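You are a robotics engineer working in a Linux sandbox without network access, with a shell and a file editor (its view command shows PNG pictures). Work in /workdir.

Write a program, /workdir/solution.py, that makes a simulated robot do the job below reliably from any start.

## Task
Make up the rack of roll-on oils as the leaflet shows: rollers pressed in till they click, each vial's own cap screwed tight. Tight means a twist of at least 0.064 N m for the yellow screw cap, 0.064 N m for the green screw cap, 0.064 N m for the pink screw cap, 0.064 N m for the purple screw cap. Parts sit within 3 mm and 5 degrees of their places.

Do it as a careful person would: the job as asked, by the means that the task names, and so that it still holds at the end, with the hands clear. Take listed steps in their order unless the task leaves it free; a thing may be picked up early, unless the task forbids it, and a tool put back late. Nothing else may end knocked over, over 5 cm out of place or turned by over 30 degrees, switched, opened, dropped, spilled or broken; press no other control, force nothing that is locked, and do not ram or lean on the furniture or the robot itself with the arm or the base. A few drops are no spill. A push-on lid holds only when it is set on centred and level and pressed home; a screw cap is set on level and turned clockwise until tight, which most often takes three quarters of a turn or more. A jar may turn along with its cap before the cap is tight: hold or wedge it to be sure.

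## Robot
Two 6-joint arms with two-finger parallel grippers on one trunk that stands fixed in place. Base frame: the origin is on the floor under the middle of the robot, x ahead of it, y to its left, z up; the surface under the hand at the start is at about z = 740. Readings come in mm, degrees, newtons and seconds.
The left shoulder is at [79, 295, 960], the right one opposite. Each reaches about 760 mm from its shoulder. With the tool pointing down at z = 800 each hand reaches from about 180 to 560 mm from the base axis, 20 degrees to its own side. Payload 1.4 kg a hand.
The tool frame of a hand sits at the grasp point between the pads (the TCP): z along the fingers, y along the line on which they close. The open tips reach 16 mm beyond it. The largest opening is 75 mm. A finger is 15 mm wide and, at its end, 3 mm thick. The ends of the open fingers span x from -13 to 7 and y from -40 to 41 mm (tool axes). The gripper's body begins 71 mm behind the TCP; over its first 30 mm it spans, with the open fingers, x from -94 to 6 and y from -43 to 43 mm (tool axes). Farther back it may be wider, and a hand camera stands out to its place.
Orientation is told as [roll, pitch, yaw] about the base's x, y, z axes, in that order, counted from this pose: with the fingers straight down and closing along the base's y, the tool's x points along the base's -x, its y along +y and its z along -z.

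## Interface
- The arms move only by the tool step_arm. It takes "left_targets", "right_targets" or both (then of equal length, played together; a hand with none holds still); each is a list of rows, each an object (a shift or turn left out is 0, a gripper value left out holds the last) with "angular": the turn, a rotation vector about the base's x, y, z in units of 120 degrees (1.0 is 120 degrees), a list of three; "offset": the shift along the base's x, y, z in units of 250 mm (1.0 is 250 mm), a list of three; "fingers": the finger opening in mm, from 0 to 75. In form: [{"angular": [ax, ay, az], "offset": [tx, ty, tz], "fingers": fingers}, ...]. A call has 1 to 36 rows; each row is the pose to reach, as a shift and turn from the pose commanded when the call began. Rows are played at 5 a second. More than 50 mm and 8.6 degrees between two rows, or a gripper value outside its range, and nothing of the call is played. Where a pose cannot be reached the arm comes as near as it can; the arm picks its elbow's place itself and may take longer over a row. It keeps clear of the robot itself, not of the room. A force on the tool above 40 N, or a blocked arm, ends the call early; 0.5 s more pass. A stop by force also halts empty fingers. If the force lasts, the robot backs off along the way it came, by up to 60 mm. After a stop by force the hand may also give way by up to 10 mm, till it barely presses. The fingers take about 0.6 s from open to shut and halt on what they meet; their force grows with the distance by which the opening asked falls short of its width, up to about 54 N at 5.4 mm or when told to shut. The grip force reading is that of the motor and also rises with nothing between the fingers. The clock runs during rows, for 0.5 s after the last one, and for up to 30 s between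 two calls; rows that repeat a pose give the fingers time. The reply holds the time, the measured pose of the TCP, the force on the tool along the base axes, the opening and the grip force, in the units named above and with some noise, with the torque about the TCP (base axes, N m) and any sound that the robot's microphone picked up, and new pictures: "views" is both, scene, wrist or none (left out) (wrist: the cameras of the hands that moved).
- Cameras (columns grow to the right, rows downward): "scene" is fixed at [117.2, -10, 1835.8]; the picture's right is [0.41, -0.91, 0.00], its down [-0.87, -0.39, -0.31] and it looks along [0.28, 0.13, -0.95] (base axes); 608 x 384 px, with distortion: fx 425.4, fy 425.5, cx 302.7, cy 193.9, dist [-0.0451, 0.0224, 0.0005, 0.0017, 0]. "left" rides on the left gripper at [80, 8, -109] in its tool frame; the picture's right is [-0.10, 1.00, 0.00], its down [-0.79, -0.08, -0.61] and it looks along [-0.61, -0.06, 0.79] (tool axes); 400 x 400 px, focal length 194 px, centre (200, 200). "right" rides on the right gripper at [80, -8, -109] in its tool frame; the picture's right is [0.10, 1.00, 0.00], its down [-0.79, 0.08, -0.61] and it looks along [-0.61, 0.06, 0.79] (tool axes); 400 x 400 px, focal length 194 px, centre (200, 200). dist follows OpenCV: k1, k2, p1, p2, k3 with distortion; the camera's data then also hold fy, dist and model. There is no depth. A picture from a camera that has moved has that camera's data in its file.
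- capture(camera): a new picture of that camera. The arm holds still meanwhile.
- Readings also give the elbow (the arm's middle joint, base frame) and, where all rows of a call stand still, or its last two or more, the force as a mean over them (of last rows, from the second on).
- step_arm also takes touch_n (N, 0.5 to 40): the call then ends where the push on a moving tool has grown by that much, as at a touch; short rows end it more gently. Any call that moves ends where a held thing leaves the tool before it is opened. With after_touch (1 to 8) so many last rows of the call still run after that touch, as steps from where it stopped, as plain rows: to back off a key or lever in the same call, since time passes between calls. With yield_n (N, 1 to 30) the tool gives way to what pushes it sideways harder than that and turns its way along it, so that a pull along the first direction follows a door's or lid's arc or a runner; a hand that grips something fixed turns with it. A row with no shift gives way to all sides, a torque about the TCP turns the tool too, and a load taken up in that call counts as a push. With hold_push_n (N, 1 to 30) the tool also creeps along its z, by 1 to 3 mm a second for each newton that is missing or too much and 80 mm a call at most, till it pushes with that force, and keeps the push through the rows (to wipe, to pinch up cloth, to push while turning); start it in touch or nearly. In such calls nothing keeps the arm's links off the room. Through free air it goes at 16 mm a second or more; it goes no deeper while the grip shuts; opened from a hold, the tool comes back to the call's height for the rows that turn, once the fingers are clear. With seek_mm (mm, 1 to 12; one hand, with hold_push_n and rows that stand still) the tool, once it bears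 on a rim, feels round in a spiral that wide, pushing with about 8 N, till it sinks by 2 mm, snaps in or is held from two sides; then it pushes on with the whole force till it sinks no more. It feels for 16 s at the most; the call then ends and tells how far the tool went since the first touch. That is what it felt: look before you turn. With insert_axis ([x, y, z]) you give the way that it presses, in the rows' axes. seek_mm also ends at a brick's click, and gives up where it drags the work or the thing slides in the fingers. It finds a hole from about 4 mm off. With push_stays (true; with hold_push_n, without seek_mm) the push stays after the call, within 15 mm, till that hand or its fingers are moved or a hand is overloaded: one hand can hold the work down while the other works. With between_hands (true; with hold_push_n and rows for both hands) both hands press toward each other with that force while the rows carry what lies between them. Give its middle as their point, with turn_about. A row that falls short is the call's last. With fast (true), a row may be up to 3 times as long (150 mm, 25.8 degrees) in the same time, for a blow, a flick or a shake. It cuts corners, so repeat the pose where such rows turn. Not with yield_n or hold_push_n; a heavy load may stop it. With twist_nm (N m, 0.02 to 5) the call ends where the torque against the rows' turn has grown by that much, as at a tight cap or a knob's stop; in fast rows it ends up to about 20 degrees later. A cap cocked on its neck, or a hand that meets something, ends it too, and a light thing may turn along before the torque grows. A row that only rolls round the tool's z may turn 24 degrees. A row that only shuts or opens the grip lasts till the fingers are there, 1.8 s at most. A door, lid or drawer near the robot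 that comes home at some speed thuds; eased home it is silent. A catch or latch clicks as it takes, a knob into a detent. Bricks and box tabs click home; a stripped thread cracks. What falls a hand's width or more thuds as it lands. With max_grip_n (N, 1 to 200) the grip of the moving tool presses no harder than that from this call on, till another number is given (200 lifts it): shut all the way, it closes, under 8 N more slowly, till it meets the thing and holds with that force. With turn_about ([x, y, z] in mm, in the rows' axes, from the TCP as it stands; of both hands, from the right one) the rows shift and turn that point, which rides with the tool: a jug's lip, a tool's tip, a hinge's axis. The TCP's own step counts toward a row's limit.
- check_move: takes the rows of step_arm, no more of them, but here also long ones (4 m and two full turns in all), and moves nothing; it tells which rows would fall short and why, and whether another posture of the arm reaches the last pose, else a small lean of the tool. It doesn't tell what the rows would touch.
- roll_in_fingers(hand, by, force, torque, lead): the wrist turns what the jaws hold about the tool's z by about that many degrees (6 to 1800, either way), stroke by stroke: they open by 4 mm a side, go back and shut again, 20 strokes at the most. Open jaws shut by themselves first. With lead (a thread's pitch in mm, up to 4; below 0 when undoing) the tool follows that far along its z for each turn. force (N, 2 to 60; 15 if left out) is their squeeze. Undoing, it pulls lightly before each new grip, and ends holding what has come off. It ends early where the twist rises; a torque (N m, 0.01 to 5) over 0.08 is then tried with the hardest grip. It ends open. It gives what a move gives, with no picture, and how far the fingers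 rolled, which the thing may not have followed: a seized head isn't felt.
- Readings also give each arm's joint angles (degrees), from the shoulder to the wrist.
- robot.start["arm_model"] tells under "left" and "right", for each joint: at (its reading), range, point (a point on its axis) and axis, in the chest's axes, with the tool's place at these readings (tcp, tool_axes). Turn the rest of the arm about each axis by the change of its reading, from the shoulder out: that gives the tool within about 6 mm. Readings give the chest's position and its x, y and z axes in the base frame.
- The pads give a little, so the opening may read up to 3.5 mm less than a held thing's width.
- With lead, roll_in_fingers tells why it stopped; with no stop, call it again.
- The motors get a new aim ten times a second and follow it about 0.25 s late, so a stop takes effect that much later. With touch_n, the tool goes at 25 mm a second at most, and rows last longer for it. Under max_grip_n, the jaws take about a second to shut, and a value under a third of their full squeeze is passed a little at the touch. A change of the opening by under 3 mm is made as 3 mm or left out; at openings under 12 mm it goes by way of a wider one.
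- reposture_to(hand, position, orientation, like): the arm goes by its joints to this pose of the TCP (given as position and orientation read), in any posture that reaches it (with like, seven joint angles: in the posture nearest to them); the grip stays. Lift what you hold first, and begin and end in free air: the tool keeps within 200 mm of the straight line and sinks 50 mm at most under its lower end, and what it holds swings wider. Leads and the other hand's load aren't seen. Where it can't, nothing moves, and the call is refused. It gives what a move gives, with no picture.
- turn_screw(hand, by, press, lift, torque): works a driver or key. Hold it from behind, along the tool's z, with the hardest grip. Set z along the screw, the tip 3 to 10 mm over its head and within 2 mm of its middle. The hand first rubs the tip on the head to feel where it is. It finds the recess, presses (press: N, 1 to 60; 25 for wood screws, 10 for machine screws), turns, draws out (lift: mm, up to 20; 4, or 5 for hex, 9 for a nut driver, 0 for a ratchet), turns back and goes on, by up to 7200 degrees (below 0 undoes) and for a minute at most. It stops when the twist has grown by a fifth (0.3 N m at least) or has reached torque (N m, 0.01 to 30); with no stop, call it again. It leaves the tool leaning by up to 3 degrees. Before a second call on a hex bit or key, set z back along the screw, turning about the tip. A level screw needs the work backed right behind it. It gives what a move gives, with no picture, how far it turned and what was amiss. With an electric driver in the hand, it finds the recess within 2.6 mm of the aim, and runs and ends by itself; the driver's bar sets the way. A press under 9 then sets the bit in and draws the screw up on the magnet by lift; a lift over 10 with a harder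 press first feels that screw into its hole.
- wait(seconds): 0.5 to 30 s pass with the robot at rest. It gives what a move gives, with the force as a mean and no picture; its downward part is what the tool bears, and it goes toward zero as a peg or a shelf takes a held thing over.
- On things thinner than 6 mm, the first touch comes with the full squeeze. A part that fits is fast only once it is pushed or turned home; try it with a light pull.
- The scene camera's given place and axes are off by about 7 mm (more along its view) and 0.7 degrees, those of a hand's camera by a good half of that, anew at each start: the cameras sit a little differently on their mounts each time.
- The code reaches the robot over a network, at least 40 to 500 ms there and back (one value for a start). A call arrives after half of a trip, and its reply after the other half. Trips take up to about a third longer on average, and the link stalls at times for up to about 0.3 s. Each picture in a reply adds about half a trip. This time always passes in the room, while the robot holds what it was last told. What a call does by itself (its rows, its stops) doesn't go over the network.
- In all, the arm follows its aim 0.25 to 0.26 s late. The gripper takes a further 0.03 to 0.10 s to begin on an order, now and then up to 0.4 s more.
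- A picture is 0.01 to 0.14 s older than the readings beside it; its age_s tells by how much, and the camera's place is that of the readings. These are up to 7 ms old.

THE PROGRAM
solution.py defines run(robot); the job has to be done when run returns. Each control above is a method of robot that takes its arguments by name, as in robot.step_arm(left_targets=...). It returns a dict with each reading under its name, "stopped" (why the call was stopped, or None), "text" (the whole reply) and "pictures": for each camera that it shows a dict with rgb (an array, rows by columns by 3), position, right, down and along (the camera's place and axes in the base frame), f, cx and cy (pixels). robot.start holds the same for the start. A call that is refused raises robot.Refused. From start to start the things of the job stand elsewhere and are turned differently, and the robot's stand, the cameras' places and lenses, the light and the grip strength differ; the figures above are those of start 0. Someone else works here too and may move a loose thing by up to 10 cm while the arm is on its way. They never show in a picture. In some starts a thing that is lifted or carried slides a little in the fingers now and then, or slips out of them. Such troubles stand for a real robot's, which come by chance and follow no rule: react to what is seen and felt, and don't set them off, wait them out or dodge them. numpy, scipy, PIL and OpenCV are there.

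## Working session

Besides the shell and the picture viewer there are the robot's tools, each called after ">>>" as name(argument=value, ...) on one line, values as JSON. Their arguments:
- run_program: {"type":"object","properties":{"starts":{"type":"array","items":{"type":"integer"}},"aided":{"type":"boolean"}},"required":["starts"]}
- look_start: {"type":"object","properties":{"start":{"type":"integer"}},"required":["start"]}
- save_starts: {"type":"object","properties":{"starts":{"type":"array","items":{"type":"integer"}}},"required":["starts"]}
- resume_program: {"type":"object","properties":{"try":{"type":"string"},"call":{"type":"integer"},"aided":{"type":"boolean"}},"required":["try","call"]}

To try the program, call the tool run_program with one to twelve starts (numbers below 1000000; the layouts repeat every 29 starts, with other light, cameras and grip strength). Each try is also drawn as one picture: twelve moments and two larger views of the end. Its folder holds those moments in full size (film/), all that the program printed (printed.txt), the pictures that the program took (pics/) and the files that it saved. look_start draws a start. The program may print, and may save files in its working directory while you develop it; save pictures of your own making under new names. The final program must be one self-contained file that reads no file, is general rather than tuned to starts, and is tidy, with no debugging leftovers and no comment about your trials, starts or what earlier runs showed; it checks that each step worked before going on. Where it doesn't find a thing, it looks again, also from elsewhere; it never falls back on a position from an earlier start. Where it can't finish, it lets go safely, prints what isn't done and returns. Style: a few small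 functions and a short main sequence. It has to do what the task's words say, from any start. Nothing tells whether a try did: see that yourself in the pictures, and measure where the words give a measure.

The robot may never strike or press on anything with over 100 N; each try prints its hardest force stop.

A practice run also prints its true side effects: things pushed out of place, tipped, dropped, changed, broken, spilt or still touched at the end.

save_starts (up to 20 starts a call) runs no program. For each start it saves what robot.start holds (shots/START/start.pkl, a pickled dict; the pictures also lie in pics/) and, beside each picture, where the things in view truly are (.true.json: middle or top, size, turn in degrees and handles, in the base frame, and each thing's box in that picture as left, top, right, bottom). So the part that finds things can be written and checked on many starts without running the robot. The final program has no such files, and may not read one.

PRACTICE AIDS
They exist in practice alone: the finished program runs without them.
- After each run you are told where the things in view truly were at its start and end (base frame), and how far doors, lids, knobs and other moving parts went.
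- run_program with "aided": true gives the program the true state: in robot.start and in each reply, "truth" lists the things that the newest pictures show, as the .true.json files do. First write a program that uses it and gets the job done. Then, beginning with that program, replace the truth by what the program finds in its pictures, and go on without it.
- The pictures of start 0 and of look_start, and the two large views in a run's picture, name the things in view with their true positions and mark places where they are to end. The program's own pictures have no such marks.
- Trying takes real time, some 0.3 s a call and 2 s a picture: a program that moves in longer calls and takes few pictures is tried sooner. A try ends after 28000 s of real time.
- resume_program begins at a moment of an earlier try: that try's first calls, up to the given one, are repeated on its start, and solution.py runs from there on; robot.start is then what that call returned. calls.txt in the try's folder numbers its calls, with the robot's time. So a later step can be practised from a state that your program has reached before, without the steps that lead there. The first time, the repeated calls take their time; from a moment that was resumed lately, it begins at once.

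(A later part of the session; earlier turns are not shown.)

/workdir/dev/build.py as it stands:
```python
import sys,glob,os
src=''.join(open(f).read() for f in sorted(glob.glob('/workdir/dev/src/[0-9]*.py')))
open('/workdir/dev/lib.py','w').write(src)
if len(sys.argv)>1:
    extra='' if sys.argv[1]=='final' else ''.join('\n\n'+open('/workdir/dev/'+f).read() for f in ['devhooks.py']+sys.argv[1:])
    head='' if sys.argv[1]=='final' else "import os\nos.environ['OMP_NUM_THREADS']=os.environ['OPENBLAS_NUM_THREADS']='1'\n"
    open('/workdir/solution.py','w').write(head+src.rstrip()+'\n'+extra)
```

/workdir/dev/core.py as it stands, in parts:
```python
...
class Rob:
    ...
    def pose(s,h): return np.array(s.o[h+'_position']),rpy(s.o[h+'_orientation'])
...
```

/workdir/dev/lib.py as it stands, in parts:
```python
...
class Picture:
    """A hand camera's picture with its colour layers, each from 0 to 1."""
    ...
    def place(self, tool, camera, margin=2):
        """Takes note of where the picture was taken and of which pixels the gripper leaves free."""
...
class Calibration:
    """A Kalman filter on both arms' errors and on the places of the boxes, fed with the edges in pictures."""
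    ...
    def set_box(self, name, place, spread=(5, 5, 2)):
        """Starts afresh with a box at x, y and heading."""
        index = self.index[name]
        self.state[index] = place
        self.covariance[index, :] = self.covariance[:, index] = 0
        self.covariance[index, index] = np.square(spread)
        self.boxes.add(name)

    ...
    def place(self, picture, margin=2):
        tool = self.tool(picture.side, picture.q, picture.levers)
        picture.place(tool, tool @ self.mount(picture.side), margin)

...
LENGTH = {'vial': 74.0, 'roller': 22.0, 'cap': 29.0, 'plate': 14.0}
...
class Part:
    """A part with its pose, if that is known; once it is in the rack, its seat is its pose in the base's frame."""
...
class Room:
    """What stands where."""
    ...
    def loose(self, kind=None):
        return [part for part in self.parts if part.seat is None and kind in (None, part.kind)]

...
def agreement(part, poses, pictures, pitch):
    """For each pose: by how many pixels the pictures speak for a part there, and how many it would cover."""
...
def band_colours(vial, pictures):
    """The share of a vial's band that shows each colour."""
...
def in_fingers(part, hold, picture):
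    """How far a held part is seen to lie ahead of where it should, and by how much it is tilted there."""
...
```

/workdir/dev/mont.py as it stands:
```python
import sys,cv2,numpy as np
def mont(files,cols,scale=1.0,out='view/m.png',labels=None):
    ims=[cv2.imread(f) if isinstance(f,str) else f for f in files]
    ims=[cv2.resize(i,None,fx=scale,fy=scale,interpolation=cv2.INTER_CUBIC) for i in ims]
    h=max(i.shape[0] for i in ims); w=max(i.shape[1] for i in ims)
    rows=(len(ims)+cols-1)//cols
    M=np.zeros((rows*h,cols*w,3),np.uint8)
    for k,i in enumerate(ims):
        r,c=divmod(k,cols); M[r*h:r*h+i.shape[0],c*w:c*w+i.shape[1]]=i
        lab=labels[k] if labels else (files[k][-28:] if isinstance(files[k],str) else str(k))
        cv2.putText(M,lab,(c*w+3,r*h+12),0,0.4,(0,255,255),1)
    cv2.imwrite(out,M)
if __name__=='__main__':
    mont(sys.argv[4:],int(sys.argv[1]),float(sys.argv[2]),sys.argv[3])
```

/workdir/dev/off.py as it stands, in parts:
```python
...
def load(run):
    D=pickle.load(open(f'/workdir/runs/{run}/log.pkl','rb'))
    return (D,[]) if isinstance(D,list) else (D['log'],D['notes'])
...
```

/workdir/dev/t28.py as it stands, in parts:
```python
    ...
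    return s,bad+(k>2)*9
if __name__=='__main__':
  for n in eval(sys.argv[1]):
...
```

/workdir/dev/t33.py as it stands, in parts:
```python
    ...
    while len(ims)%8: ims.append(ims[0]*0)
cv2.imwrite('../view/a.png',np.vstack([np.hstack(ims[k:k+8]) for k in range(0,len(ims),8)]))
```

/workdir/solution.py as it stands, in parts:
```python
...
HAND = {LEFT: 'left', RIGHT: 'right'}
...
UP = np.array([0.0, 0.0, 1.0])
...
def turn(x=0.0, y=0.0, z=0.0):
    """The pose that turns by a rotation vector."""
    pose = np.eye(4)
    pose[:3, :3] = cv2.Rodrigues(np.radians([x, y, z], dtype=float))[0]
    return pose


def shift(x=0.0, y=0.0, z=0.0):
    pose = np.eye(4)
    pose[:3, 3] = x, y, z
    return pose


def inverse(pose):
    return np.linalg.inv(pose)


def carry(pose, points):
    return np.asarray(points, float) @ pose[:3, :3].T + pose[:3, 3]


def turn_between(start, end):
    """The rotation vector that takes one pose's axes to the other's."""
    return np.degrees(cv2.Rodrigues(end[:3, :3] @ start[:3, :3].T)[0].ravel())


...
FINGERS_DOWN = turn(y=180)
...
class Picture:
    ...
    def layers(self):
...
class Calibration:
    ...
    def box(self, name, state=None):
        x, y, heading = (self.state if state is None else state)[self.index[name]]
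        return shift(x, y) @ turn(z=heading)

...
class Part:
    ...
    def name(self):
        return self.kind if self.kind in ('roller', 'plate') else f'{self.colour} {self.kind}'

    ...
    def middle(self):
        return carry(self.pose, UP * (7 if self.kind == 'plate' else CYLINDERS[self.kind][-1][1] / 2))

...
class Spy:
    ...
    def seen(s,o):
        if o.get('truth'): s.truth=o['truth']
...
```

```bash
cd /workdir/dev; cat > devhooks.py <<'E'
import pickle, time, traceback, io, os, resource
np.set_printoptions(precision=1, suppress=True, linewidth=200)
class Spy:
    def __init__(s, robot):
        s.r = robot; s.start = robot.start; s.Refused = robot.Refused; s.log = [dict(name='start', args={}, o=s.slim(robot.start))]; s.notes=[]; s.truth=[]; s.t=0; s.first=0
    def slim(s,o): return {k:v for k,v in o.items() if k not in('pictures','text','arm_model')}
    def __getattr__(s, name):
        if name.startswith('__'): raise AttributeError(name)
        def call(**k):
            o = getattr(s.r, name)(**k); s.log.append(dict(name=name, args={a:b for a,b in k.items() if 'targets' not in a}, o=s.slim(o)))
            if name=='capture': s.truth=o.get('truth') or []
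            s.t=o.get('time_s',s.t)
            if o.get('heard') or o.get('stopped'): say('   !!',o.get('heard'),o.get('stopped'))
            return o
        return call
    @property
    def n(s): return s.first+len(s.log)-1
    def note(s, tag, **k): s.notes.append(dict(tag=tag, call=s.n, **k))
    def save(s): pickle.dump(dict(log=s.log, notes=s.notes, first=s.first), open('log.pkl', 'wb'))
SPY=None
def say(*a):
    with open('trace.txt','a') as f: print(f'{SPY.n:4d} {SPY.t:5.0f}',*a,file=f)
def truth_of(things,name): return [t for t in things if name in t['name']]
def checkpoint(name,obj):
    class Q(pickle.Pickler):
        def persistent_id(s,o):
            if o is SPY: return 'robot'
            if o is SPY.Refused: return 'refused'
            if isinstance(o,type) and globals().get(o.__name__) is o: return 'class '+o.__name__
    for a in obj.arms.values(): a.reply={k:v for k,v in a.reply.items() if k!='pictures'}
    with open(f'cp_{SPY.n}_{name}.pkl','wb') as f: Q(f).dump(obj)
def restore(path):
    class U(pickle.Unpickler):
        def persistent_load(s,k): return SPY if k=='robot' else SPY.Refused if k=='refused' else globals()[k[6:]]
    SPY.first=int(os.path.basename(path).split('_')[1])
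    return U(open(path,'rb')).load()
E
cat > trace.py <<'E'
def wrap(owner,name):
    def deco(after):
        old=owner[name] if isinstance(owner,dict) else getattr(owner,name)
        def new(*a,**k): return after(old,*a,**k)
        new.__name__=name
        owner.__setitem__(name,new) if isinstance(owner,dict) else setattr(owner,name,new)
    return deco
G=globals();KEY={'roller':'roller insert','plate':'plate','vial':'vial','cap':'cap'}
def tilt_of(pose): return round(np.degrees(np.arccos(np.clip(pose[2,2],-1,1))))
def true_near(b,kind,at):
    T=truth_of(SPY.truth,KEY.get(kind,kind))
    if not T or getattr(b,'W',None) is None: return None,None
    t=min(T,key=lambda t:np.linalg.norm(carry(b.W,t['centre'])-at));return t,carry(b.W,t['centre'])
def versus(b,part):
    t,c=true_near(b,part.kind,part.middle)
    return f"{part.name} {part.middle.round()} T{tilt_of(part.pose)}"+('' if t is None else f" | true T{t['tilt']} err {part.middle-c}"+('' if t['name'].startswith(part.colour) or part.kind in('roller','plate') else ' '+t['name']))
@wrap(Arm,'picture')
def _(f,arm):
    p=f(arm);p.call=SPY.n;p.truth=SPY.truth;SPY.note('pic',side=arm.side,q=arm.q,opening=arm.opening,cast=p.cast,tool=p.tool,camera=p.camera);return p
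@wrap(Bench,'look')
def _(f,b,arm,box=None):
    p=f(b,arm,box);L=b.load
    SPY.notes[-1].update(tool=p.tool,camera=p.camera,boxes={k:b.calibration.box(k) for k in b.calibration.boxes},parts=[(q.kind,q.colour,q.pose,q.seat) for q in b.room.parts],load=L and (L.part.kind,L.part.colour,L.hold),W=getattr(b,'W',None),leaflet=b.room.leaflet,support=p.support)
    if box=='base':
        t,c=true_near(b,'bamboo',np.zeros(3));say('  look base',p.support['base'],'' if t is None else f"err {b.calibration.box('base')[:2,3]-c[:2]}")
        if not L:
            for q in b.room.parts:
                if q.seat is not None and q is getattr(b,'last',None): v,a=agreement(q,q.pose[None],[p],1);say('  seated',versus(b,q),f'q {v[0]/(a[0]+30):.2f} a {a[0]:.0f}',(100*band_colours(q,[p])).round() if q.kind=='vial' else '')
    return p
@wrap(Bench,'tour')
def _(f,b,ch):
    P=f(b,ch);b.seen={t['name']+str(t['centre']):t for p in P for t in p.truth};return P
@wrap(Bench,'survey')
def _(f,b):
    f(b);SPY.truth=list(b.seen.values());T=truth_of(SPY.truth,'board')
    if T and getattr(b,'W',None) is None:
        B=b.calibration.box('board');W=B@inverse(shift(*T[0]['centre'][:2])@turn(z=T[0]['yaw']+(180 if B[1,0]>0 else 0)));b.W=W
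        pairs=[(q.middle[:2],true_near(b,q.kind,q.middle)[0]['centre'][:2]) for q in b.room.parts if q.pose is not None and np.linalg.norm(true_near(b,q.kind,q.middle)[1]-q.middle)<6]
        A,Bq=np.array(pairs,float).transpose(1,0,2);a,c=A-A.mean(0),Bq-Bq.mean(0);ang=np.degrees(np.arctan2((c[:,0]*a[:,1]-c[:,1]*a[:,0]).sum(),(a*c).sum()));b.W=shift(*A.mean(0))@turn(z=ang)@shift(*-Bq.mean(0))
    say('SURVEY',{k:b.calibration.state[b.calibration.index[k]].round().tolist() for k in b.calibration.boxes})
    for q in b.room.loose():
        t,c=(None,None) if q.pose is None else true_near(b,q.kind,q.middle)
        if q.pose is None: say('  missing',q.name)
        elif t is not None and (np.linalg.norm(c-q.middle)>3 or abs(t['tilt']-tilt_of(q.pose))>8 or q.kind!='roller' and not t['name'].startswith(q.colour)): say('  odd',versus(b,q))
@wrap(G,'next_move')
def _(f,room,part,goal,but,n):
    side,g,pl=f(room,part,goal,but,n);say('plan',part.name,HAND[side],'lean',g.lean,'cost',g.cost,'loose'*g.loose,'-> goal' if pl is goal else f'-> {pl[:3,3].round()} T{tilt_of(pl)}');return side,g,pl
@wrap(G,'fit_at_rest')
def _(f,*a):
    R=f(*a);G['LASTFIT']=' '.join(f'T{tilt_of(p)}:{q:.2f}' for q,p in R[:3]);return R
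@wrap(Bench,'locate')
def _(f,b,part,P):
    try: f(b,part,P)
    finally: say('  locate',versus(b,part),P[-1].support['plate'] if part.kind=='plate' else LASTFIT)
@wrap(Arm,'ease')
def _(f,arm,pose,*a,**k):
    r=f(arm,pose,*a,**k);say('    ease',pose[:3,3],'off',arm.tool[:3,3]-pose[:3,3],turn_between(pose,arm.tool));return r
def held(b):
    L=b.load;q=replace(L.part,pose=L.arm.tool@L.hold);t,c=true_near(b,q.kind,q.middle)
    return '' if t is None else f"true-est in tool {(c-q.middle)@L.arm.tool[:3,:3]} T{t['tilt']}/{tilt_of(q.pose)}"
@wrap(Bench,'pick')
def _(f,b,arm,part,*a):
    try: f(b,arm,part,*a)
    finally: say('  pick opening',arm.opening,*([held(b),'sight',b.load.first_sight] if b.load else []))
    SPY.notes[-1].update(load=(part.kind,part.colour,b.load.hold),W=getattr(b,'W',None))
@wrap(Bench,'check_load')
def _(f,b,p):
    say('  load',b.load.arm.opening,held(b),'sight',in_fingers(b.load.part,b.load.hold,p));f(b,p)
@wrap(Bench,'hover')
def _(f,b,seat,*a):
    tool=f(b,seat,*a);L=b.load;now=L.arm.tool@L.hold;mid=carry(now,UP*LENGTH[L.part.kind]/2);t,c=true_near(b,L.part.kind,mid);goal=(tool@L.hold)[:3,3]
    if t is not None:
        if L.part.kind in('roller','cap'): u,d=true_near(b,'vial',goal)
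        else:
            u,d=true_near(b,'bamboo',goal)
            if u is not None: d=d+goal-b.calibration.box('base')[:3,3]
        if u is not None: say('  AIM ERROR',L.part.kind,((c-mid)-(d-goal))[:2],'z',round((c-mid)[2],1),'target',(d-goal)[:2])
    return tool
@wrap(Bench,'release')
def _(f,b,seat=None):
    b.last=b.load.part;say('  release',b.load.part.name,(b.load.arm.tool@b.load.hold)[:3,3]);f(b,seat)
@wrap(Arm,'press')
def _(f,arm,pose,force,*a):
    f(arm,pose,force,*a)
    if force>1: say('    press',force,'off',arm.tool[:3,3]-pose[:3,3],'F',np.array(arm.reply[arm.name+'_ft_force']))
@wrap(G,'stroke')
def _(f,arm,cap,sweep,force):
    n=len(SPY.log);r=f(arm,cap,sweep,force);E=[e['o'] for e in SPY.log[n:]]
    say('  stroke',arm.name,'lean',tilt_of(sweep[0]@FINGERS_DOWN),6*len(sweep)-6,force,'lag',r.round(2).tolist(),'T',[o[arm.name+'_wrist_torque'][2] for o in E[2:-2]],'F',[o[arm.name+'_ft_force'][2] for o in E[2:-2]],'o',E[1][arm.name+'_grip_width']);return r
@wrap(G,'persist')
def _(f,b,step,*d):
    if getattr(b,'done',None) is None: b.done=[]
    if (step.__name__,d) in b.done: return True
    say('STEP',step.__name__,*d);checkpoint(step.__name__+''.join(d),b)
    def logged(*a):
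        try: step(*a)
        except Exception as e: say('TROUBLE',repr(e));raise
    r=f(b,logged,*d);SPY.save();b.done.append((step.__name__,d))
    if len(b.done)>=STOP_AFTER: raise SystemExit
    return r
RESUME=None;STOP_AFTER=99
@wrap(G,'run')
def _(f,robot):
    G['SPY']=Spy(robot)
    if RESUME: b=restore(RESUME);G['Bench']=lambda r:b
    try: f(SPY)
    except SystemExit: pass
    except Exception: traceback.print_exc()
    finally: SPY.save();print('calls',SPY.n,'t',round(SPY.t),'cpu',round(time.process_time()),'MB',resource.getrusage(0).ru_maxrss//1024)
E
python3 build.py trace.py; python3 -c "import ast;ast.parse(open('/workdir/solution.py').read())"
```

```text
(no output)
```

>>> run_program(starts=[28,22,0], aided=true)

```text
start 28: the program ran to its end; ended at 1502 s after 596 calls; force stops 0; side effects: none; picture: runs/021_start28/film.png
truly, at the start (base frame, mm): bamboo base middle [445.0, 30.0, 763.0], turned -90.0 degrees; hole plate middle [545.0, 40.0, 756.0], turned -90.0 degrees; yellow oil vial middle [525.0, 210.0, 786.0], turned -90.0 degrees; green oil vial middle [411.0, 339.0, 786.0], turned -59.0 degrees; pink oil vial middle [600.0, 328.0, 786.0], turned -46.0 degrees; purple oil vial middle [420.0, 206.0, 786.0], turned -40.0 degrees; roller insert middle [618.0, -87.0, 760.0], turned 93.0 degrees; yellow screw cap middle [606.0, -308.0, 763.0], turned -82.0 degrees; roller insert middle [646.0, -4.0, 751.0], turned -80.0 degrees; green screw cap middle [499.0, -285.0, 763.0], turned 17.0 degrees; roller insert middle [388.0, -128.0, 760.0], turned 17.0 degrees; pink screw cap middle [451.0, -155.0, 763.0], turned -93.0 degrees; roller insert middle [622.0, -235.0, 760.0], turned -133.0 degrees; purple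 screw cap middle [307.0, -231.0, 754.0], turned -36.0 degrees; oil board middle [505.0, 30.0, 744.0], turned -90.0 degrees; roller block middle [560.0, -198.0, 755.0], turned -90.0 degrees
truly, at the end (base frame, mm): bamboo base middle [449.0, 31.0, 763.0], turned -91.0 degrees; hole plate middle [450.0, 31.0, 778.0], turned -91.0 degrees; yellow oil vial middle [453.0, 115.0, 792.0], turned 75.0 degrees; green oil vial middle [451.0, 59.0, 792.0], turned 59.0 degrees; pink oil vial middle [450.0, 3.0, 792.0], turned 60.0 degrees; purple oil vial middle [447.0, -52.0, 792.0], turned 86.0 degrees; yellow screw cap middle [453.0, 115.0, 833.0], turned 153.0 degrees; roller insert middle [447.0, -52.0, 832.0], turned 38.0 degrees; green screw cap middle [451.0, 59.0, 833.0], turned 38.0 degrees; pink screw cap middle [450.0, 3.0, 833.0], turned -107.0 degrees; purple screw cap middle [447.0, -52.0, 833.0], turned -45.0 degrees
Trouble: the base is no longer where it was.
The rack is made up.
calls 596 t 1502 cpu 67 MB 219

start 22: the program ran to its end; ended at 2661 s after 1262 calls; force stops 0; side effects: none; picture: runs/021_start22/film.png
truly, at the start (base frame, mm): bamboo base middle [445.0, 180.0, 763.0], turned -90.0 degrees; hole plate middle [545.0, 190.0, 756.0], turned -90.0 degrees; yellow oil vial middle [477.0, 361.0, 786.0], turned 75.0 degrees; green oil vial middle [413.0, 333.0, 786.0], turned -21.0 degrees; pink oil vial middle [613.0, 453.0, 786.0], turned -141.0 degrees; purple oil vial middle [394.0, 401.0, 786.0], turned -53.0 degrees; roller insert middle [611.0, 187.0, 760.0], turned 1.0 degrees; yellow screw cap middle [498.0, -59.0, 763.0], turned -6.0 degrees; roller insert middle [648.0, 107.0, 751.0], turned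 -1.0 degrees; green screw cap middle [503.0, -154.0, 763.0], turned -9.0 degrees; roller insert middle [597.0, -52.0, 760.0], turned 51.0 degrees; pink screw cap middle [388.0, -5.0, 763.0], turned -5.0 degrees; roller insert middle [591.0, -126.0, 760.0], turned -92.0 degrees; purple screw cap middle [327.0, -54.0, 754.0], turned -176.0 degrees; oil board middle [505.0, 180.0, 744.0], turned -90.0 degrees; roller block middle [560.0, -48.0, 755.0], turned -90.0 degrees
truly, at the end (base frame, mm): bamboo base middle [449.0, 183.0, 763.0], turned -91.0 degrees; hole plate middle [448.0, 182.0, 778.0], turned -91.0 degrees; yellow oil vial middle [449.0, 267.0, 792.0], turned -124.0 degrees; green oil vial middle [673.0, -64.0, 754.0], turned -86.0 degrees; pink oil vial middle [447.0, 153.0, 792.0], turned -12.0 degrees; purple oil vial middle [394.0, 401.0, 786.0], turned -53.0 degrees; roller insert middle [446.0, 211.0, 766.0], turned -1.0 degrees; yellow screw cap middle [449.0, 267.0, 833.0], turned 24.0 degrees; green screw cap middle [503.0, -154.0, 763.0], turned -9.0 degrees; pink screw cap middle [447.0, 153.0, 833.0], turned -152.0 degrees; purple screw cap middle [327.0, -54.0, 754.0], turned -176.0 degrees
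Trouble: the purple vial is no longer where it was.
Trouble: the purple vial is no longer where it was.
Trouble: the purple vial is no longer where it was.
Trouble: the purple vial is no longer where it was.
Trouble: the purple vial is no longer where it was.
Trouble: the purple vial is no longer where it was.
Trouble: the purple vial is no longer where it was.
Trouble: the roller is no longer where it was.
Trouble: the roller is no longer where it was.
Trouble: the roller is no longer where it was.
Trouble: the right arm was stopped: stopped in row 8 (right hand): the arm was blocked (hand on something outside); the commanded pose is now the measured one.
Trouble: the right arm was stopped: stopped in row 8 (right hand): the arm was blocked (hand on something outside); the commanded pose is now the measured one.
Trouble: the right arm was stopped: stopped in row 8 (right hand): the arm was blocked (hand on something outside); the commanded pose is now the measured one.
Trouble: the right arm was stopped: stopped in row 8 (right hand): the arm was blocked (hand on something outside); the commanded pose is now the measured one.
Trouble: the roller does not click into the green vial.
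Trouble: the roller does not click into the green vial.
Trouble: the roller does not click into the green vial.
Trouble: it stays unclear how the roller lies.
Trouble: the roller is no longer where it was.
Trouble: it stays unclear how the roller lies.
Trouble: the yellow cap is no longer where it was.
Not done: the purple vial is not in the rack; the green vial has no roller clicked in.
calls 1262 t 2661 cpu 369 MB 306

start 0: the program ran to its end; ended at 2758 s after 1221 calls; force stops 0; side effects: none; picture: runs/021_start0/film.png
truly, at the start (base frame, mm): bamboo base middle [445.0, 180.0, 763.0], turned -90.0 degrees; hole plate middle [545.0, 190.0, 756.0], turned -90.0 degrees; yellow oil vial middle [449.0, 343.0, 786.0], turned 5.0 degrees; green oil vial middle [436.0, 510.0, 786.0], turned 180.0 degrees; pink oil vial middle [560.0, 422.0, 786.0], turned -50.0 degrees; purple oil vial middle [345.0, 548.0, 754.0], turned -92.0 degrees; roller insert middle [614.0, 27.0, 760.0], turned 141.0 degrees; yellow screw cap middle [652.0, -51.0, 753.0], turned -89.0 degrees; roller insert middle [621.0, 168.0, 760.0], turned -127.0 degrees; green screw cap middle [349.0, 7.0, 753.0], turned 92.0 degrees; roller insert middle [614.0, -113.0, 760.0], turned -22.0 degrees; pink screw cap middle [506.0, -123.0, 763.0], turned 4.0 degrees; roller insert middle [656.0, -164.0, 748.0], turned 71.0 degrees; purple screw cap middle [319.0, -41.0, 754.0], turned 16.0 degrees; oil board middle [505.0, 180.0, 744.0], turned -90.0 degrees; roller block middle [560.0, -48.0, 755.0], turned -90.0 degrees
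truly, at the end (base frame, mm): bamboo base middle [445.0, 180.0, 763.0], turned -90.0 degrees; hole plate middle [445.0, 180.0, 778.0], turned -90.0 degrees; yellow oil vial middle [444.0, 264.0, 792.0], turned -19.0 degrees; green oil vial middle [617.0, 55.0, 786.0], turned 112.0 degrees; pink oil vial middle [560.0, 422.0, 786.0], turned -50.0 degrees; purple oil vial middle [445.0, 96.0, 792.0], turned 91.0 degrees; roller insert middle [617.0, 55.0, 826.0], turned 137.0 degrees; yellow screw cap middle [652.0, -51.0, 753.0], turned -89.0 degrees; roller insert middle [624.0, 169.0, 760.0], turned -126.0 degrees; green screw cap middle [349.0, 7.0, 753.0], turned 92.0 degrees; roller insert middle [444.0, 264.0, 832.0], turned 46.0 degrees; pink screw cap middle [506.0, -123.0, 763.0], turned 4.0 degrees; roller insert middle [656.0, -164.0, 748.0], turned 71.0 degrees; purple screw cap middle [319.0, -41.0, 754.0], turned 16.0 degrees
Trouble: the plate is no longer where it was.
Trouble: the plate is no longer where it was.
Trouble: the plate is no longer where it was.
Trouble: the pink vial is no longer where it was.
Trouble: the left arm was stopped: stopped in row 9 (left hand): the arm was blocked; the commanded pose is now the measured one.
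Trouble: the pink vial is no longer where it was.
Trouble: the pink vial is no longer where it was.
Trouble: the left arm was stopped: stopped in row 12 (left hand): the arm was blocked; the commanded pose is now the measured one.
Trouble: the pink vial is no longer where it was.
Trouble: the left arm was stopped: stopped in row 9 (left hand): the arm was blocked; the commanded pose is now the measured one.
Trouble: the right arm was stopped: stopped in row 8 (right hand): the arm was blocked; the commanded pose is now the measured one.
Trouble: it stays unclear how the roller lies.
Trouble: the base is no longer where it was.
Trouble: the base is no longer where it was.
Trouble: the left arm was stopped: stopped in row 14 (left hand): the arm was blocked; the commanded pose is now the measured one.
Trouble: the roller is no longer where it was.
Trouble: it stays unclear how the roller lies.
Trouble: it stays unclear how the roller lies.
Trouble: it stays unclear how the roller lies.
Trouble: the left arm was stopped: stopped in row 8 (left hand): the arm was blocked; the commanded pose is now the measured one.
Trouble: it stays unclear how the roller lies.
Trouble: it stays unclear how the roller lies.
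Trouble: the roller is no longer where it was.
Trouble: it stays unclear how the roller lies.
Trouble: the yellow cap is no longer where it was.
Trouble: the yellow cap is no longer where it was.
Trouble: the yellow cap is no longer where it was.
Trouble: the yellow cap is no longer where it was.
Trouble: the yellow cap is no longer where it was.
Trouble: the yellow cap is no longer where it was.
Trouble: the yellow cap is no longer where it was.
Not done: the pink vial is not in the rack; the green vial has no roller clicked in; the purple vial has no roller clicked in; the yellow vial is not capped tight.
calls 1221 t 2758 cpu 514 MB 273
```

```bash
cd /workdir/runs; grep -v "    ease\|    press" 021_start28/trace.txt | cut -c1-170 | sed -n '1,42p'; echo ...; grep "AIM\|seated" 021_start28/trace.txt | cut -c1-150; grep -A12 "screw_cap yellow" 021_start28/trace.txt | head -0; grep stroke 021_start28/trace.txt | head -10
```

```text
   2     4 STEP seat_plate
  35    60 SURVEY {'plate': [554.0, 38.0, 89.0], 'block': [567.0, -200.0, 90.0], 'board': [513.0, 28.0, -90.0], 'base': [453.0, 29.0, 270.0]}
  35    60 plan plate left lean 20 cost 0  -> goal
  38    90   locate plate [554.  39. 756.] T0 | true T0 err [0.3 0.2 0. ] [82. 30.]
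  40    92   locate plate [554.  39. 756.] T0 | true T0 err [0.5 0.2 0. ] [82. 30.]
  45   102   pick opening 24.4 true-est in tool [0.8 1.3 0.1] T2/2 sight [0. 0.]
  47   105   look base [71. 29.] err [ 0.1 -1.3]
  49   107   look base [73. 25.] err [ 0.1 -1.6]
  49   107   load 24.4 true-est in tool [ 0.3  1.6 -0.5] T0/0 sight [0. 0.]
  49   107   AIM ERROR plate [-0.3 -0.1] z 0.3 target [-0.1  1.6]
  51   118   release plate [455.2  28.5 770.4]
  53   122 STEP rack_vial yellow
  53   122 plan yellow vial left lean 10 cost 0  -> goal
  55   125   locate yellow vial [534. 208. 786.] T0 | true T0 err [-0.3 -0.6  0. ] T0:0.42 T90:-0.07 T90:-0.74
  57   128   locate yellow vial [534. 208. 786.] T0 | true T0 err [-0.1 -0.4  0. ] T0:0.47 T90:0.07 T90:-0.00
  62   138   pick opening 28.1 true-est in tool [-0.1  0.7  0.5] T1/1 sight [ 0.6 -4.5]
  64   141   look base [77. 38.] err [ 0.2 -0.9]
  66   142   look base [76. 34.] err [ 0.3 -1.7]
  66   142   load 28.1 true-est in tool [-0.6  1.7 -0.5] T0/0 sight [ 0.8 -3.8]
  66   142   AIM ERROR vial [ 1.4 -0.4] z 0.6 target [-0.3  1.7]
  69   154   release yellow vial [453.4 112.  754.7]
  72   158   look base [73. 33.] err [ 0.3 -1.1]
  72   158   seated yellow vial [454. 113. 792.] T0 | true T0 err [ 0.3 -0.1 -0. ] q -0.03 a 1271 [6. 0. 0. 0.]
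  72   158 STEP rack_vial green
  72   158 plan green vial left lean 10 cost 0  -> goal
  74   162   locate green vial [420. 338. 786.] T0 | true T0 err [-0.9 -0.1  0. ] T0:0.50 T90:-0.10 T90:-0.67
  76   165   locate green vial [421. 338. 786.] T0 | true T0 err [-0.7 -0.3  0. ] T0:0.51 T90:0.05 T90:-0.01
  81   176   pick opening 26.8 true-est in tool [-0.8  0.8  0.3] T1/1 sight [-0.4 -0.8]
  83   180   look base [69. 39.] err [ 0.2 -1. ]
  85   182   look base [67. 36.] err [ 0.2 -0.9]
  85   182   load 26.8 true-est in tool [-0.1  1.2  0.3] T0/0 sight [-0.6 -0.8]
  85   182   AIM ERROR vial [1. 0.] z -0.3 target [-0.2  0.9]
  88   193   release green vial [454.   57.7 755.4]
  91   197   look base [67. 37.] err [ 0.2 -0.8]
  91   197   seated green vial [454.  57. 792.] T0 | true T0 err [-0.8  0.2  0. ] q 0.15 a 1263 [ 0. 15.  0.  0.]
  91   197 STEP rack_vial pink
  91   197 plan pink vial left lean 20 cost 0  -> goal
  93   202   locate pink vial [610. 326. 786.] T0 | true T0 err [-0.4 -0.3  0. ] T0:0.50 T90:0.16 T90:-0.45
  95   204   locate pink vial [610. 325. 786.] T0 | true T0 err [-0.2 -0.7  0. ] T0:0.53 T90:0.32 T90:-0.37
 100   214   pick opening 28.1 true-est in tool [-0.3  0.  -0.1] T2/1 sight [-1.   2.2]
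 102   219   look base [46. 19.] err [ 0.3 -0.2]
 104   220   look base [43. 16.] err [ 0.3 -0.2]
...
  49   107   AIM ERROR plate [-0.3 -0.1] z 0.3 target [-0.1  1.6]
  66   142   AIM ERROR vial [ 1.4 -0.4] z 0.6 target [-0.3  1.7]
  72   158   seated yellow vial [454. 113. 792.] T0 | true T0 err [ 0.3 -0.1 -0. ] q -0.03 a 1271 [6. 0. 0. 0.]
  85   182   AIM ERROR vial [1. 0.] z -0.3 target [-0.2  0.9]
  91   197   seated green vial [454.  57. 792.] T0 | true T0 err [-0.8  0.2  0. ] q 0.15 a 1263 [ 0. 15.  0.  0.]
 104   220   AIM ERROR vial [ 0.5 -0.3] z 1.0 target [-0.3  0.2]
 110   236   seated pink vial [453.   2. 792.] T0 | true T0 err [ 0.1 -1.1 -0. ] q 0.06 a 1581 [ 0.  0. 37.  0.]
 123   260   AIM ERROR vial [-2.9  3.1] z -4.8 target [-0.3  1.4]
 129   275   seated purple vial [453. -55. 792.] T0 | true T0 err [ 0.3  0.4 -0. ] q 0.18 a 1385 [ 0.  0.  1. 53.]
 142   297   AIM ERROR roller [-0.9  1.4] z -0.2 target [-0.5 -0.6]
 151   319   seated roller [454. 113. 832.] T0 | true T0 err [-0.4  0.3  0. ] q 1.34 a 393 
 165   347   AIM ERROR roller [0.6 2.4] z 0.0 target [ 0.7 -0.5]
 180   386   seated roller [454.  58. 832.] T0 | true T0 err [-0.5 -0.4 -0. ] q 1.32 a 464 
 193   408   AIM ERROR roller [-3.  -4.2] z 0.1 target [-0.6  1.9]
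 211   455   seated roller [454.   1. 832.] T0 | true T0 err [ 0.6 -0.7  0. ] q 1.25 a 463 
 239   524   AIM ERROR roller [1.4 2. ] z -0.5 target [-0.7 -1. ]
 248   546   seated roller [454. -54. 832.] T0 | true T0 err [-0.1  0.2  0. ] q 1.30 a 359 
 358   810   AIM ERROR cap [ 1.5 -0.7] z -0.2 target [0.1 0.6]
 364   827   seated yellow cap [454. 114. 837.] T0 | true T0 err [-1.5  1.4  0. ] q 1.30 a 947 
 366   830   seated yellow cap [455. 114. 837.] T0 | true T0 err [-1.2  0.5  0. ] q 1.07 a 1207 
 404   947   seated yellow cap [456. 114. 837.] T0 | true T0 err [-2.3 -0.5  4. ] q 0.46 a 1012 
 418   976   AIM ERROR cap [0.1 1.7] z 0.3 target [ 1.6 -0.1]
 425  1000   seated green cap [455.  58. 837.] T0 | true T0 err [-0.5 -0.7 -0. ] q 1.42 a 1007 
 427  1006   seated green cap [455.  57. 837.] T0 | true T0 err [-0.9 -2.   0. ] q 0.50 a 1233 
 465  1126   seated green cap [456.  57. 837.] T0 | true T0 err [-2.9 -0.6  4. ] q 0.52 a 1132 
 479  1156   AIM ERROR cap [ 0.6 -0.5] z 0.1 target [0.6 0.7]
 486  1180   seated pink cap [455.   2. 837.] T0 | true T0 err [-1.1 -0.6  0. ] q 1.46 a 1045 
 488  1186   seated pink cap [455.   2. 837.] T0 | true T0 err [-1.6 -0.4  0. ] q 0.61 a 1306 
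 535  1325   seated pink cap [456.   2. 837.] T0 | true T0 err [-2.5  0.6  4. ] q 1.02 a 1164 
 549  1353   AIM ERROR cap [1.2 1.6] z -0.6 target [ 0.2 -1.1]
 555  1371   seated purple cap [454. -54. 837.] T0 | true T0 err [-1.9 -0.2  0. ] q 1.40 a 1108 
 557  1376   seated purple cap [455. -55. 837.] T0 | true T0 err [-1.  -0.9  0. ] q 1.14 a 1328 
 595  1496   seated purple cap [455. -55. 837.] T0 | true T0 err [ 0.2 -2.1  4. ] q 0.95 a 1182 
 374   855   stroke left lean 0 180 17 lag [0.15, 0.37, 0.34] T [0.02, 0.01, 0.0] F [15.4, 15.3, 15.8] o 25.2
 383   885   stroke left lean 0 180 17 lag [0.54, 0.59, 0.15] T [0.03, 0.0, 0.05] F [15.5, 16.0, 16.6] o 25.2
 392   914   stroke left lean 0 180 17 lag [0.25, 0.27, 0.64] T [0.02, 0.01, 0.03] F [15.7, 16.8, 16.0] o 25.2
 401   943   stroke left lean 0 180 28 lag [0.74, 0.99, 0.95] T [0.07, 0.12, 0.13] F [25.9, 26.9, 26.9] o 25.2
 435  1034   stroke left lean 5 186 17 lag [0.15, 0.1, 0.44] T [-0.01, 0.02, 0.01] F [14.1, 18.2, 16.6] o 24.7
 444  1063   stroke left lean 5 186 17 lag [-0.03, 0.35, 0.45] T [-0.01, 0.03, 0.05] F [15.2, 16.3, 16.1] o 24.7
 453  1093   stroke left lean 5 186 28 lag [0.07, 0.51, 0.81] T [0.0, 0.03, 0.03] F [26.2, 27.4, 26.2] o 25.2
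 462  1122   stroke left lean 5 186 28 lag [1.27, 0.82, 0.72] T [0.09, 0.01, 0.06] F [26.5, 27.4, 27.2] o 25.2
 496  1212   stroke left lean 10 150 17 lag [0.14, 0.32, 0.22] T [-0.01, 0.03, 0.03] F [16.0, 16.3, 17.1] o 25.0
 505  1240   stroke left lean 10 150 17 lag [0.02, 0.17, 0.39] T [0.0, 0.05, 0.05] F [17.1, 16.6, 16.9] o 25.2
```

```bash
cd /workdir/runs; grep -B3 "TROUBLE" 021_start22/trace.txt | grep -v "^--" | cut -c1-180 | sed -n '1,12p;29,48p'; grep "SURVEY\|odd\|missing" 021_start22/trace.txt | cut -c1-170 | head -24
```

```text
 113   216 STEP rack_vial purple
 113   216 plan purple vial left lean 10 cost 0  -> goal
 115   220   locate purple vial [386. 403. 786.] T0 | true T0 err [-0.2  0.6  0. ] T0:-0.08 T90:-0.33 T90:-0.50
 115   220 TROUBLE Trouble('the purple vial is no longer where it was')
 148   268 SURVEY {'block': [551.0, -48.0, 90.0], 'board': [497.0, 181.0, -90.0], 'base': [437.0, 182.0, 270.0]}
 148   268 plan purple vial left lean 10 cost 0  -> goal
 151   287   locate purple vial [387. 402. 786.] T0 | true T0 err [ 0.8 -0.4  0. ] T0:-0.11 T90:-0.32 T90:-0.74
 151   287 TROUBLE Trouble('the purple vial is no longer where it was')
 178   330 SURVEY {'block': [551.0, -48.0, 90.0], 'board': [497.0, 181.0, -90.0], 'base': [438.0, 182.0, 270.0]}
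 178   330 plan purple vial left lean 10 cost 0  -> goal
 181   349   locate purple vial [388. 403. 786.] T0 | true T0 err [1.4 0.2 0. ] T0:-0.11 T90:-0.34 T90:-0.74
 181   349 TROUBLE Trouble('the purple vial is no longer where it was')
 344   651 plan roller right lean 20 cost 0  -> [300. 120. 740.] T0
 346   667   locate roller [ 589. -126.  760.] T0 | true T0 err [ 8.4 -0.7  0. ] T0:1.30 T90:0.94 T90:0.88
 348   669   locate roller [ 589. -126.  760.] T0 | true T0 err [ -5.7 -26.6   0. ] T0:-0.06 T135:-0.15 T90:-0.19
 348   669 TROUBLE Trouble('the roller is no longer where it was')
 386   743   locate roller [624. -43. 760.] T0 | true T0 err [37.2  8.6  0. ] T0:0.97 T90:0.89 T135:0.85
 386   743 plan roller left lean 45 cost 0  -> [ 320. -140.  740.] T0
 389   757   locate roller [624. -43. 760.] T0 | true T0 err [37.2  8.6  0. ] T135:-0.31 T0:-0.33 T135:-0.39
 389   757 TROUBLE Trouble('the roller is no longer where it was')
 417   804 SURVEY {'block': [551.0, -48.0, 89.0], 'board': [498.0, 181.0, -90.0], 'base': [438.0, 182.0, 270.0]}
 417   804 plan roller right lean 25 cost 0  -> [300.  20. 740.] T0
 419   820   locate roller [588. -52. 760.] T0 | true T0 err [ 1.2 -1.2  0. ] T135:-0.18 T0:-0.20 T135:-0.38
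 419   820 TROUBLE Trouble('the roller is no longer where it was')
 501   989     ease [433.3 203.8 845.5] off [ 0.3 -0.7  2.3] [ 0.1 -0.1 -0.1]
 502   992     press 8 off [-2.4 -2.1 -2.1] F [-1.5 -1.4  8.8]
 503   994    !! None stopped in row 8 (right hand): the arm was blocked (hand on something outside); the commanded pose is now the measured one
 503   994 TROUBLE Trouble('the right arm was stopped: stopped in row 8 (right hand): the arm was blocked (hand on something outside); the commanded pose is now the measured one')
 561  1104     press 8 off [-2.1  0.3 -0.1] F [3.4 4.5 9.1]
 562  1107     press 15 off [-3.3 -2.1 -4.9] F [ 0.1  0.7 14.6]
 563  1109    !! None stopped in row 8 (right hand): the arm was blocked (hand on something outside); the commanded pose is now the measured one
 563  1109 TROUBLE Trouble('the right arm was stopped: stopped in row 8 (right hand): the arm was blocked (hand on something outside); the commanded pose is now the measured one')
  35    51 SURVEY {'block': [551.0, -48.0, 90.0], 'board': [497.0, 181.0, -90.0], 'plate': [537.0, 190.0, 90.0], 'base': [436.0, 181.0, 270.0]}
 148   268 SURVEY {'block': [551.0, -48.0, 90.0], 'board': [497.0, 181.0, -90.0], 'base': [437.0, 182.0, 270.0]}
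 178   330 SURVEY {'block': [551.0, -48.0, 90.0], 'board': [497.0, 181.0, -90.0], 'base': [438.0, 182.0, 270.0]}
 208   391 SURVEY {'block': [551.0, -48.0, 90.0], 'board': [497.0, 181.0, -90.0], 'base': [438.0, 182.0, 270.0]}
 242   459 SURVEY {'block': [551.0, -48.0, 90.0], 'board': [497.0, 181.0, -90.0], 'base': [438.0, 181.0, 269.0]}
 242   459   odd roller [ 660. -551.  748.] T90 | true T0 err [  79.4 -426.3  -11.6]
 272   518 SURVEY {'block': [551.0, -50.0, 90.0], 'board': [497.0, 181.0, -90.0], 'base': [438.0, 182.0, 270.0]}
 308   584 SURVEY {'block': [551.0, -48.0, 89.0], 'board': [497.0, 181.0, -90.0], 'base': [437.0, 182.0, 270.0]}
 344   651 SURVEY {'block': [551.0, -48.0, 90.0], 'board': [497.0, 181.0, -90.0], 'base': [438.0, 182.0, 270.0]}
 384   728 SURVEY {'block': [551.0, -48.0, 90.0], 'board': [497.0, 181.0, -90.0], 'base': [438.0, 182.0, 269.0]}
 417   804 SURVEY {'block': [551.0, -48.0, 89.0], 'board': [498.0, 181.0, -90.0], 'base': [438.0, 182.0, 270.0]}
 448   870 SURVEY {'block': [551.0, -48.0, 89.0], 'board': [498.0, 181.0, -90.0], 'base': [438.0, 182.0, 270.0]}
 545  1065 SURVEY {'block': [551.0, -48.0, 89.0], 'board': [498.0, 181.0, -90.0], 'base': [438.0, 182.0, 269.0]}
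 599  1174 SURVEY {'block': [551.0, -48.0, 89.0], 'board': [498.0, 181.0, -90.0], 'base': [439.0, 182.0, 269.0]}
 652  1279 SURVEY {'block': [551.0, -48.0, 89.0], 'board': [498.0, 181.0, -90.0], 'base': [439.0, 183.0, 269.0]}
 705  1389 SURVEY {'block': [361.0, 101.0, 90.0], 'board': [498.0, 181.0, -90.0], 'base': [440.0, 183.0, 269.0]}
 705  1389   odd purple vial [666. -66. 754.] T90 | true T90 err [ 3.1 -2.   0.5] green oil vial
 705  1389   odd roller [ 656. -558.  748.] T90 | true T90 err [ -46.5 -495.8   -5.6]
 705  1389   odd roller [ 672. -547.  749.] T135 | true T90 err [ -31.1 -485.    -4.8]
 772  1524 SURVEY {'block': [361.0, 104.0, 89.0], 'board': [498.0, 181.0, -91.0], 'base': [440.0, 183.0, 269.0]}
 772  1524   odd purple vial [666. -65. 754.] T90 | true T90 err [ 2.8 -1.2  0.5] green oil vial
 772  1524   odd roller [ 655. -550.  748.] T90 | true T90 err [ -47.7 -488.2   -5.6]
 822  1621 SURVEY {'block': [554.0, -152.0, 57.0], 'board': [498.0, 181.0, -90.0], 'base': [439.0, 184.0, 269.0]}
 822  1621   odd purple vial [666. -64. 754.] T90 | true T90 err [ 3.1 -0.9  0.5] green oil vial
```

```bash
cd /workdir/dev; cat > rp.py <<'E'
from off import *
import glob
class Run:
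    def __init__(s,name):
        s.dir=glob.glob(f'/workdir/runs/{name}*')[0];D=pickle.load(open(s.dir+'/log.pkl','rb'));s.log,s.first=D['log'],D['first'];s.N={n['call']:n for n in D['notes']}
    def o(s,call): return s.log[call-s.first]['o']
    def truth(s,call): return s.o(call).get('truth') or []
    def pic(s,call):
        n=s.N[call];f=glob.glob(f"{s.dir}/pics/{call:03d}_{HAND[n['side']]}.png") or glob.glob(f"{s.dir}/pics/{call-s.first:03d}_{HAND[n['side']]}.png")
        p=Picture(n['side'],cv2.imread(f[0])[...,::-1].copy(),n['q'],n['opening'],n['cast']);p.place(n['tool'],n['camera']);p.n=n;p.call=call;return p
    def room(s,call):
        n=s.N[call];c=Calibration()
        for k,B in n['boxes'].items(): c.set_box(k,(*B[:2,3],np.degrees(np.arctan2(B[1,0],B[0,0]))))
        c.plate_seated='plate' not in n['boxes'];r=Room(c);r.leaflet=n['leaflet'];r.parts=[Part(*p) for p in n['parts']];return r
def sheet(ims,cols,out='../view/a.png'):
    while len(ims)%cols: ims.append(ims[0]*0)
    cv2.imwrite(out,np.vstack([np.hstack(ims[k:k+cols]) for k in range(0,len(ims),cols)]))
def label(im,t): im=np.ascontiguousarray(im);cv2.putText(im,t,(3,14),0,.45,(0,255,255),1,cv2.LINE_AA);return im
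if __name__=='__main__':
    ims=[];layers=sys.argv[1].split(',')
    for a in sys.argv[2:]:
        if '_' in a: R=Run(a);continue
        p=R.pic(int(a));ims.append(label(p.rgb[...,::-1],f'{a} {p.cast.round(2)}'))
        if layers!=['-']: ims.append((np.dstack([p.layers[k] for k in (layers*3)[:3]])*255).astype('u1'))
    sheet(ims,4)
E
python3 rp.py white,board,oil 021_start22 115 346 348 386 389 419; grep -B2 "TROUBLE" ../runs/021_start0/trace.txt | grep -v "^--\|SURVEY" | cut -c1-150 | sed -n '1,18p;30,40p;70,80p'
```

```text
  35    54 plan plate left lean 15 cost 0  -> goal
  38    82   locate plate [553. 183. 756.] T0 | true T0 err [ 0.  -0.5  0. ] [0. 7.]
  38    82 TROUBLE Trouble('the plate is no longer where it was')
  72   136 plan plate left lean 15 cost 0  -> goal
  75   164   locate plate [553. 183. 756.] T0 | true T0 err [ 0.6 -0.7  0. ] [0. 5.]
  75   164 TROUBLE Trouble('the plate is no longer where it was')
  99   206 plan plate left lean 15 cost 0  -> goal
 102   230   locate plate [554. 184. 756.] T0 | true T0 err [1. 0. 0.] [0. 7.]
 102   230 TROUBLE Trouble('the plate is no longer where it was')
 182   396 plan pink vial left lean 20 cost 0  -> goal
 184   400   locate pink vial [572. 416. 786.] T0 | true T0 err [0.3 0.6 0. ] T90:-0.95 T0:-0.96 T90:-0.96
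 184   400 TROUBLE Trouble('the pink vial is no longer where it was')
 212   448 plan pink vial left lean 20 cost 0  -> goal
 215   470   locate pink vial [572. 415. 786.] T0 | true T0 err [ 0.9 -0.6  0. ] T90:-0.30 T90:-0.39 T0:-0.57
 215   470 TROUBLE Trouble('the pink vial is no longer where it was')
 238   511 plan pink vial left lean 20 cost 0  -> goal
 241   532   locate pink vial [572. 415. 786.] T0 | true T0 err [ 0.7 -0.6  0. ] T90:-0.95 T0:-0.96 T90:-0.96
 241   532 TROUBLE Trouble('the pink vial is no longer where it was')
 517  1132 TROUBLE Trouble('the base is no longer where it was')
 558  1222   pick opening 15.3 true-est in tool [ 2.5  3.1 -3.8] T1/1 sight [  0.8 -15. ]
 560  1224   look base [0. 5.] err [ 0.4 -0.4]
 560  1224 TROUBLE Trouble('the base is no longer where it was')
 596  1288 plan roller right lean 47.5 cost 1 loose -> [ 320. -120.  748.] T0
 598  1307   locate roller [ 606. -593.  748.] T90 | true T90 err [ -51.2 -421.     0.4] T90:0.06 T135:0.06 T0:0.05
 598  1307 TROUBLE Trouble('the roller is no longer where it was')
 641  1396 plan roller right lean -50 cost 2  -> [ 420. -140.  749.] T0
 643  1401   locate roller [ 525. -562.  748.] T90 | true T90 err [-132.8 -389.8    0.4] T90:0.89 T90:0.87 T135:0.82
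 643  1401 TROUBLE Trouble('it stays unclear how the roller lies')
 689  1507   locate roller [ 509. -580.  748.] T90 | true T90 err [-148.  -407.4    0.4] T90:0.83 T135:0.77 T90:0.76
1119  2520 plan yellow cap right lean 130 cost 1  -> [330.  70. 753.] T90
1121  2535   locate yellow cap [656. -59. 753.] T90 | true T90 err [0.7 0.2 0. ] T0:0.00 T90:0.00 T90:0.00
1121  2535 TROUBLE Trouble('the yellow cap is no longer where it was')
1147  2585 plan yellow cap right lean 140 cost 1  -> [330.  70. 753.] T90
1149  2601   locate yellow cap [656. -59. 753.] T90 | true T90 err [0.7 0.4 0. ] T0:0.00 T90:0.00 T90:0.00
1149  2601 TROUBLE Trouble('the yellow cap is no longer where it was')
1175  2650 plan yellow cap right lean 130 cost 1  -> [330.  70. 753.] T90
1177  2666   locate yellow cap [656. -60. 753.] T90 | true T90 err [ 1.1 -0.4  0. ] T0:0.00 T90:0.00 T90:0.00
1177  2666 TROUBLE Trouble('the yellow cap is no longer where it was')
1212  2726 plan yellow cap right lean 140 cost 1  -> [330.  70. 753.] T90
1214  2742   locate yellow cap [655. -58. 753.] T90 | true T90 err [-0.1  0.8  0. ] T0:0.00 T90:0.00 T90:0.00Traceback (most recent call last):
  File "/workdir/dev/rp.py", line 23, in <module>
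    p=R.pic(int(a));ims.append(label(p.rgb[...,::-1],f'{a} {p.cast.round(2)}'))
  File "/workdir/dev/rp.py", line 10, in pic
    p=Picture(n['side'],cv2.imread(f[0])[...,::-1].copy(),n['q'],n['opening'],n['cast']);p.place(n['tool'],n['camera']);p.n=n;p.call=call;return p
                                   ~^^^
IndexError: list index out of range
```

View /workdir/view/a.png

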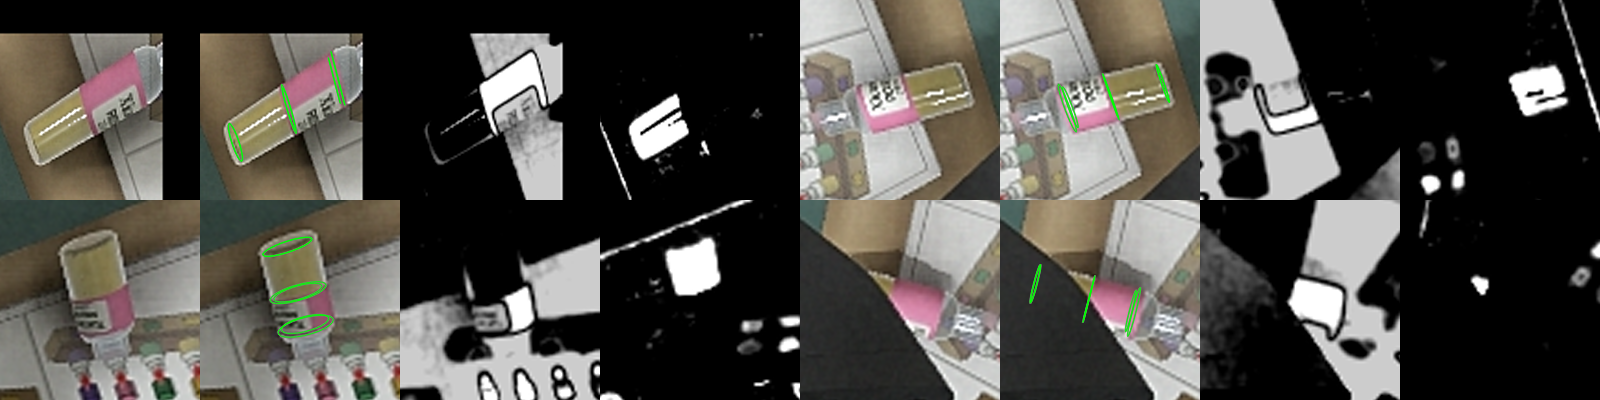

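```bash
cd /workdir/runs; ls 021_start22/pics | wc -l; ls 021_start22/pics/*.png | sed 's/.*\///' | tr '\n' ' ' | cut -c1-700; echo; grep -n capture 021_start22/calls.txt | head -40 | cut -d: -f1 | tr '\n' ' '; grep -c capture 021_start22/calls.txt
```

```text
836
000_left.png 000_right.png 000_scene.png 010_left.png 012_left.png 015_left.png 017_left.png 020_left.png 022_left.png 024_left.png 028_right.png 030_right.png 033_right.png 035_right.png 038_right.png 040_right.png 042_right.png 046_left.png 049_left.png 055_left.png 058_left.png 060_left.png 068_left.png 070_left.png 076_left.png 078_left.png 081_left.png 089_left.png 091_left.png 093_left.png 099_left.png 1001_left.png 1003_left.png 1005_left.png 1007_left.png 1009_left.png 1012_right.png 1014_right.png 1016_right.png 1018_right.png 101_left.png 1020_right.png 1022_right.png 1025_left.png 1027_left.png 1029_left.png 1031_left.png 1034_left.png 1037_right.png 1039_right.png 1041_right.png 

8 10 12 14 16 18 20 23 25 27 29 31 33 35 38 40 45 47 49 55 57 62 64 66 72 74 76 81 83 85 91 93 95 100 102 104 113 115 121 123 415
```

```bash
cd /workdir/dev; python3 - <<'E'
s=open('rp.py').read()
s=s.replace("s.N={n['call']:n for n in D['notes']}","s.N={n['call']:n for n in D['notes']}\n        F=sorted(glob.glob(s.dir+'/pics/*.png'),key=lambda f:int(os.path.basename(f).split('_')[0]));F=[f for f in F if not os.path.basename(f).startswith('000')];s.F=dict(zip(sorted(s.N)[::-1],F[::-1]))")
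a=s.index("        n=s.N[call];f=");b=s.index("        p=Picture")
s=s[:a]+"        n=s.N[call];f=[s.F[call]]\n"+s[b:]
open('rp.py','w').write(s)
E
python3 rp.py white,board,oil 021_start22 115 346 348 386 389 419
```

```text
(no output)
```

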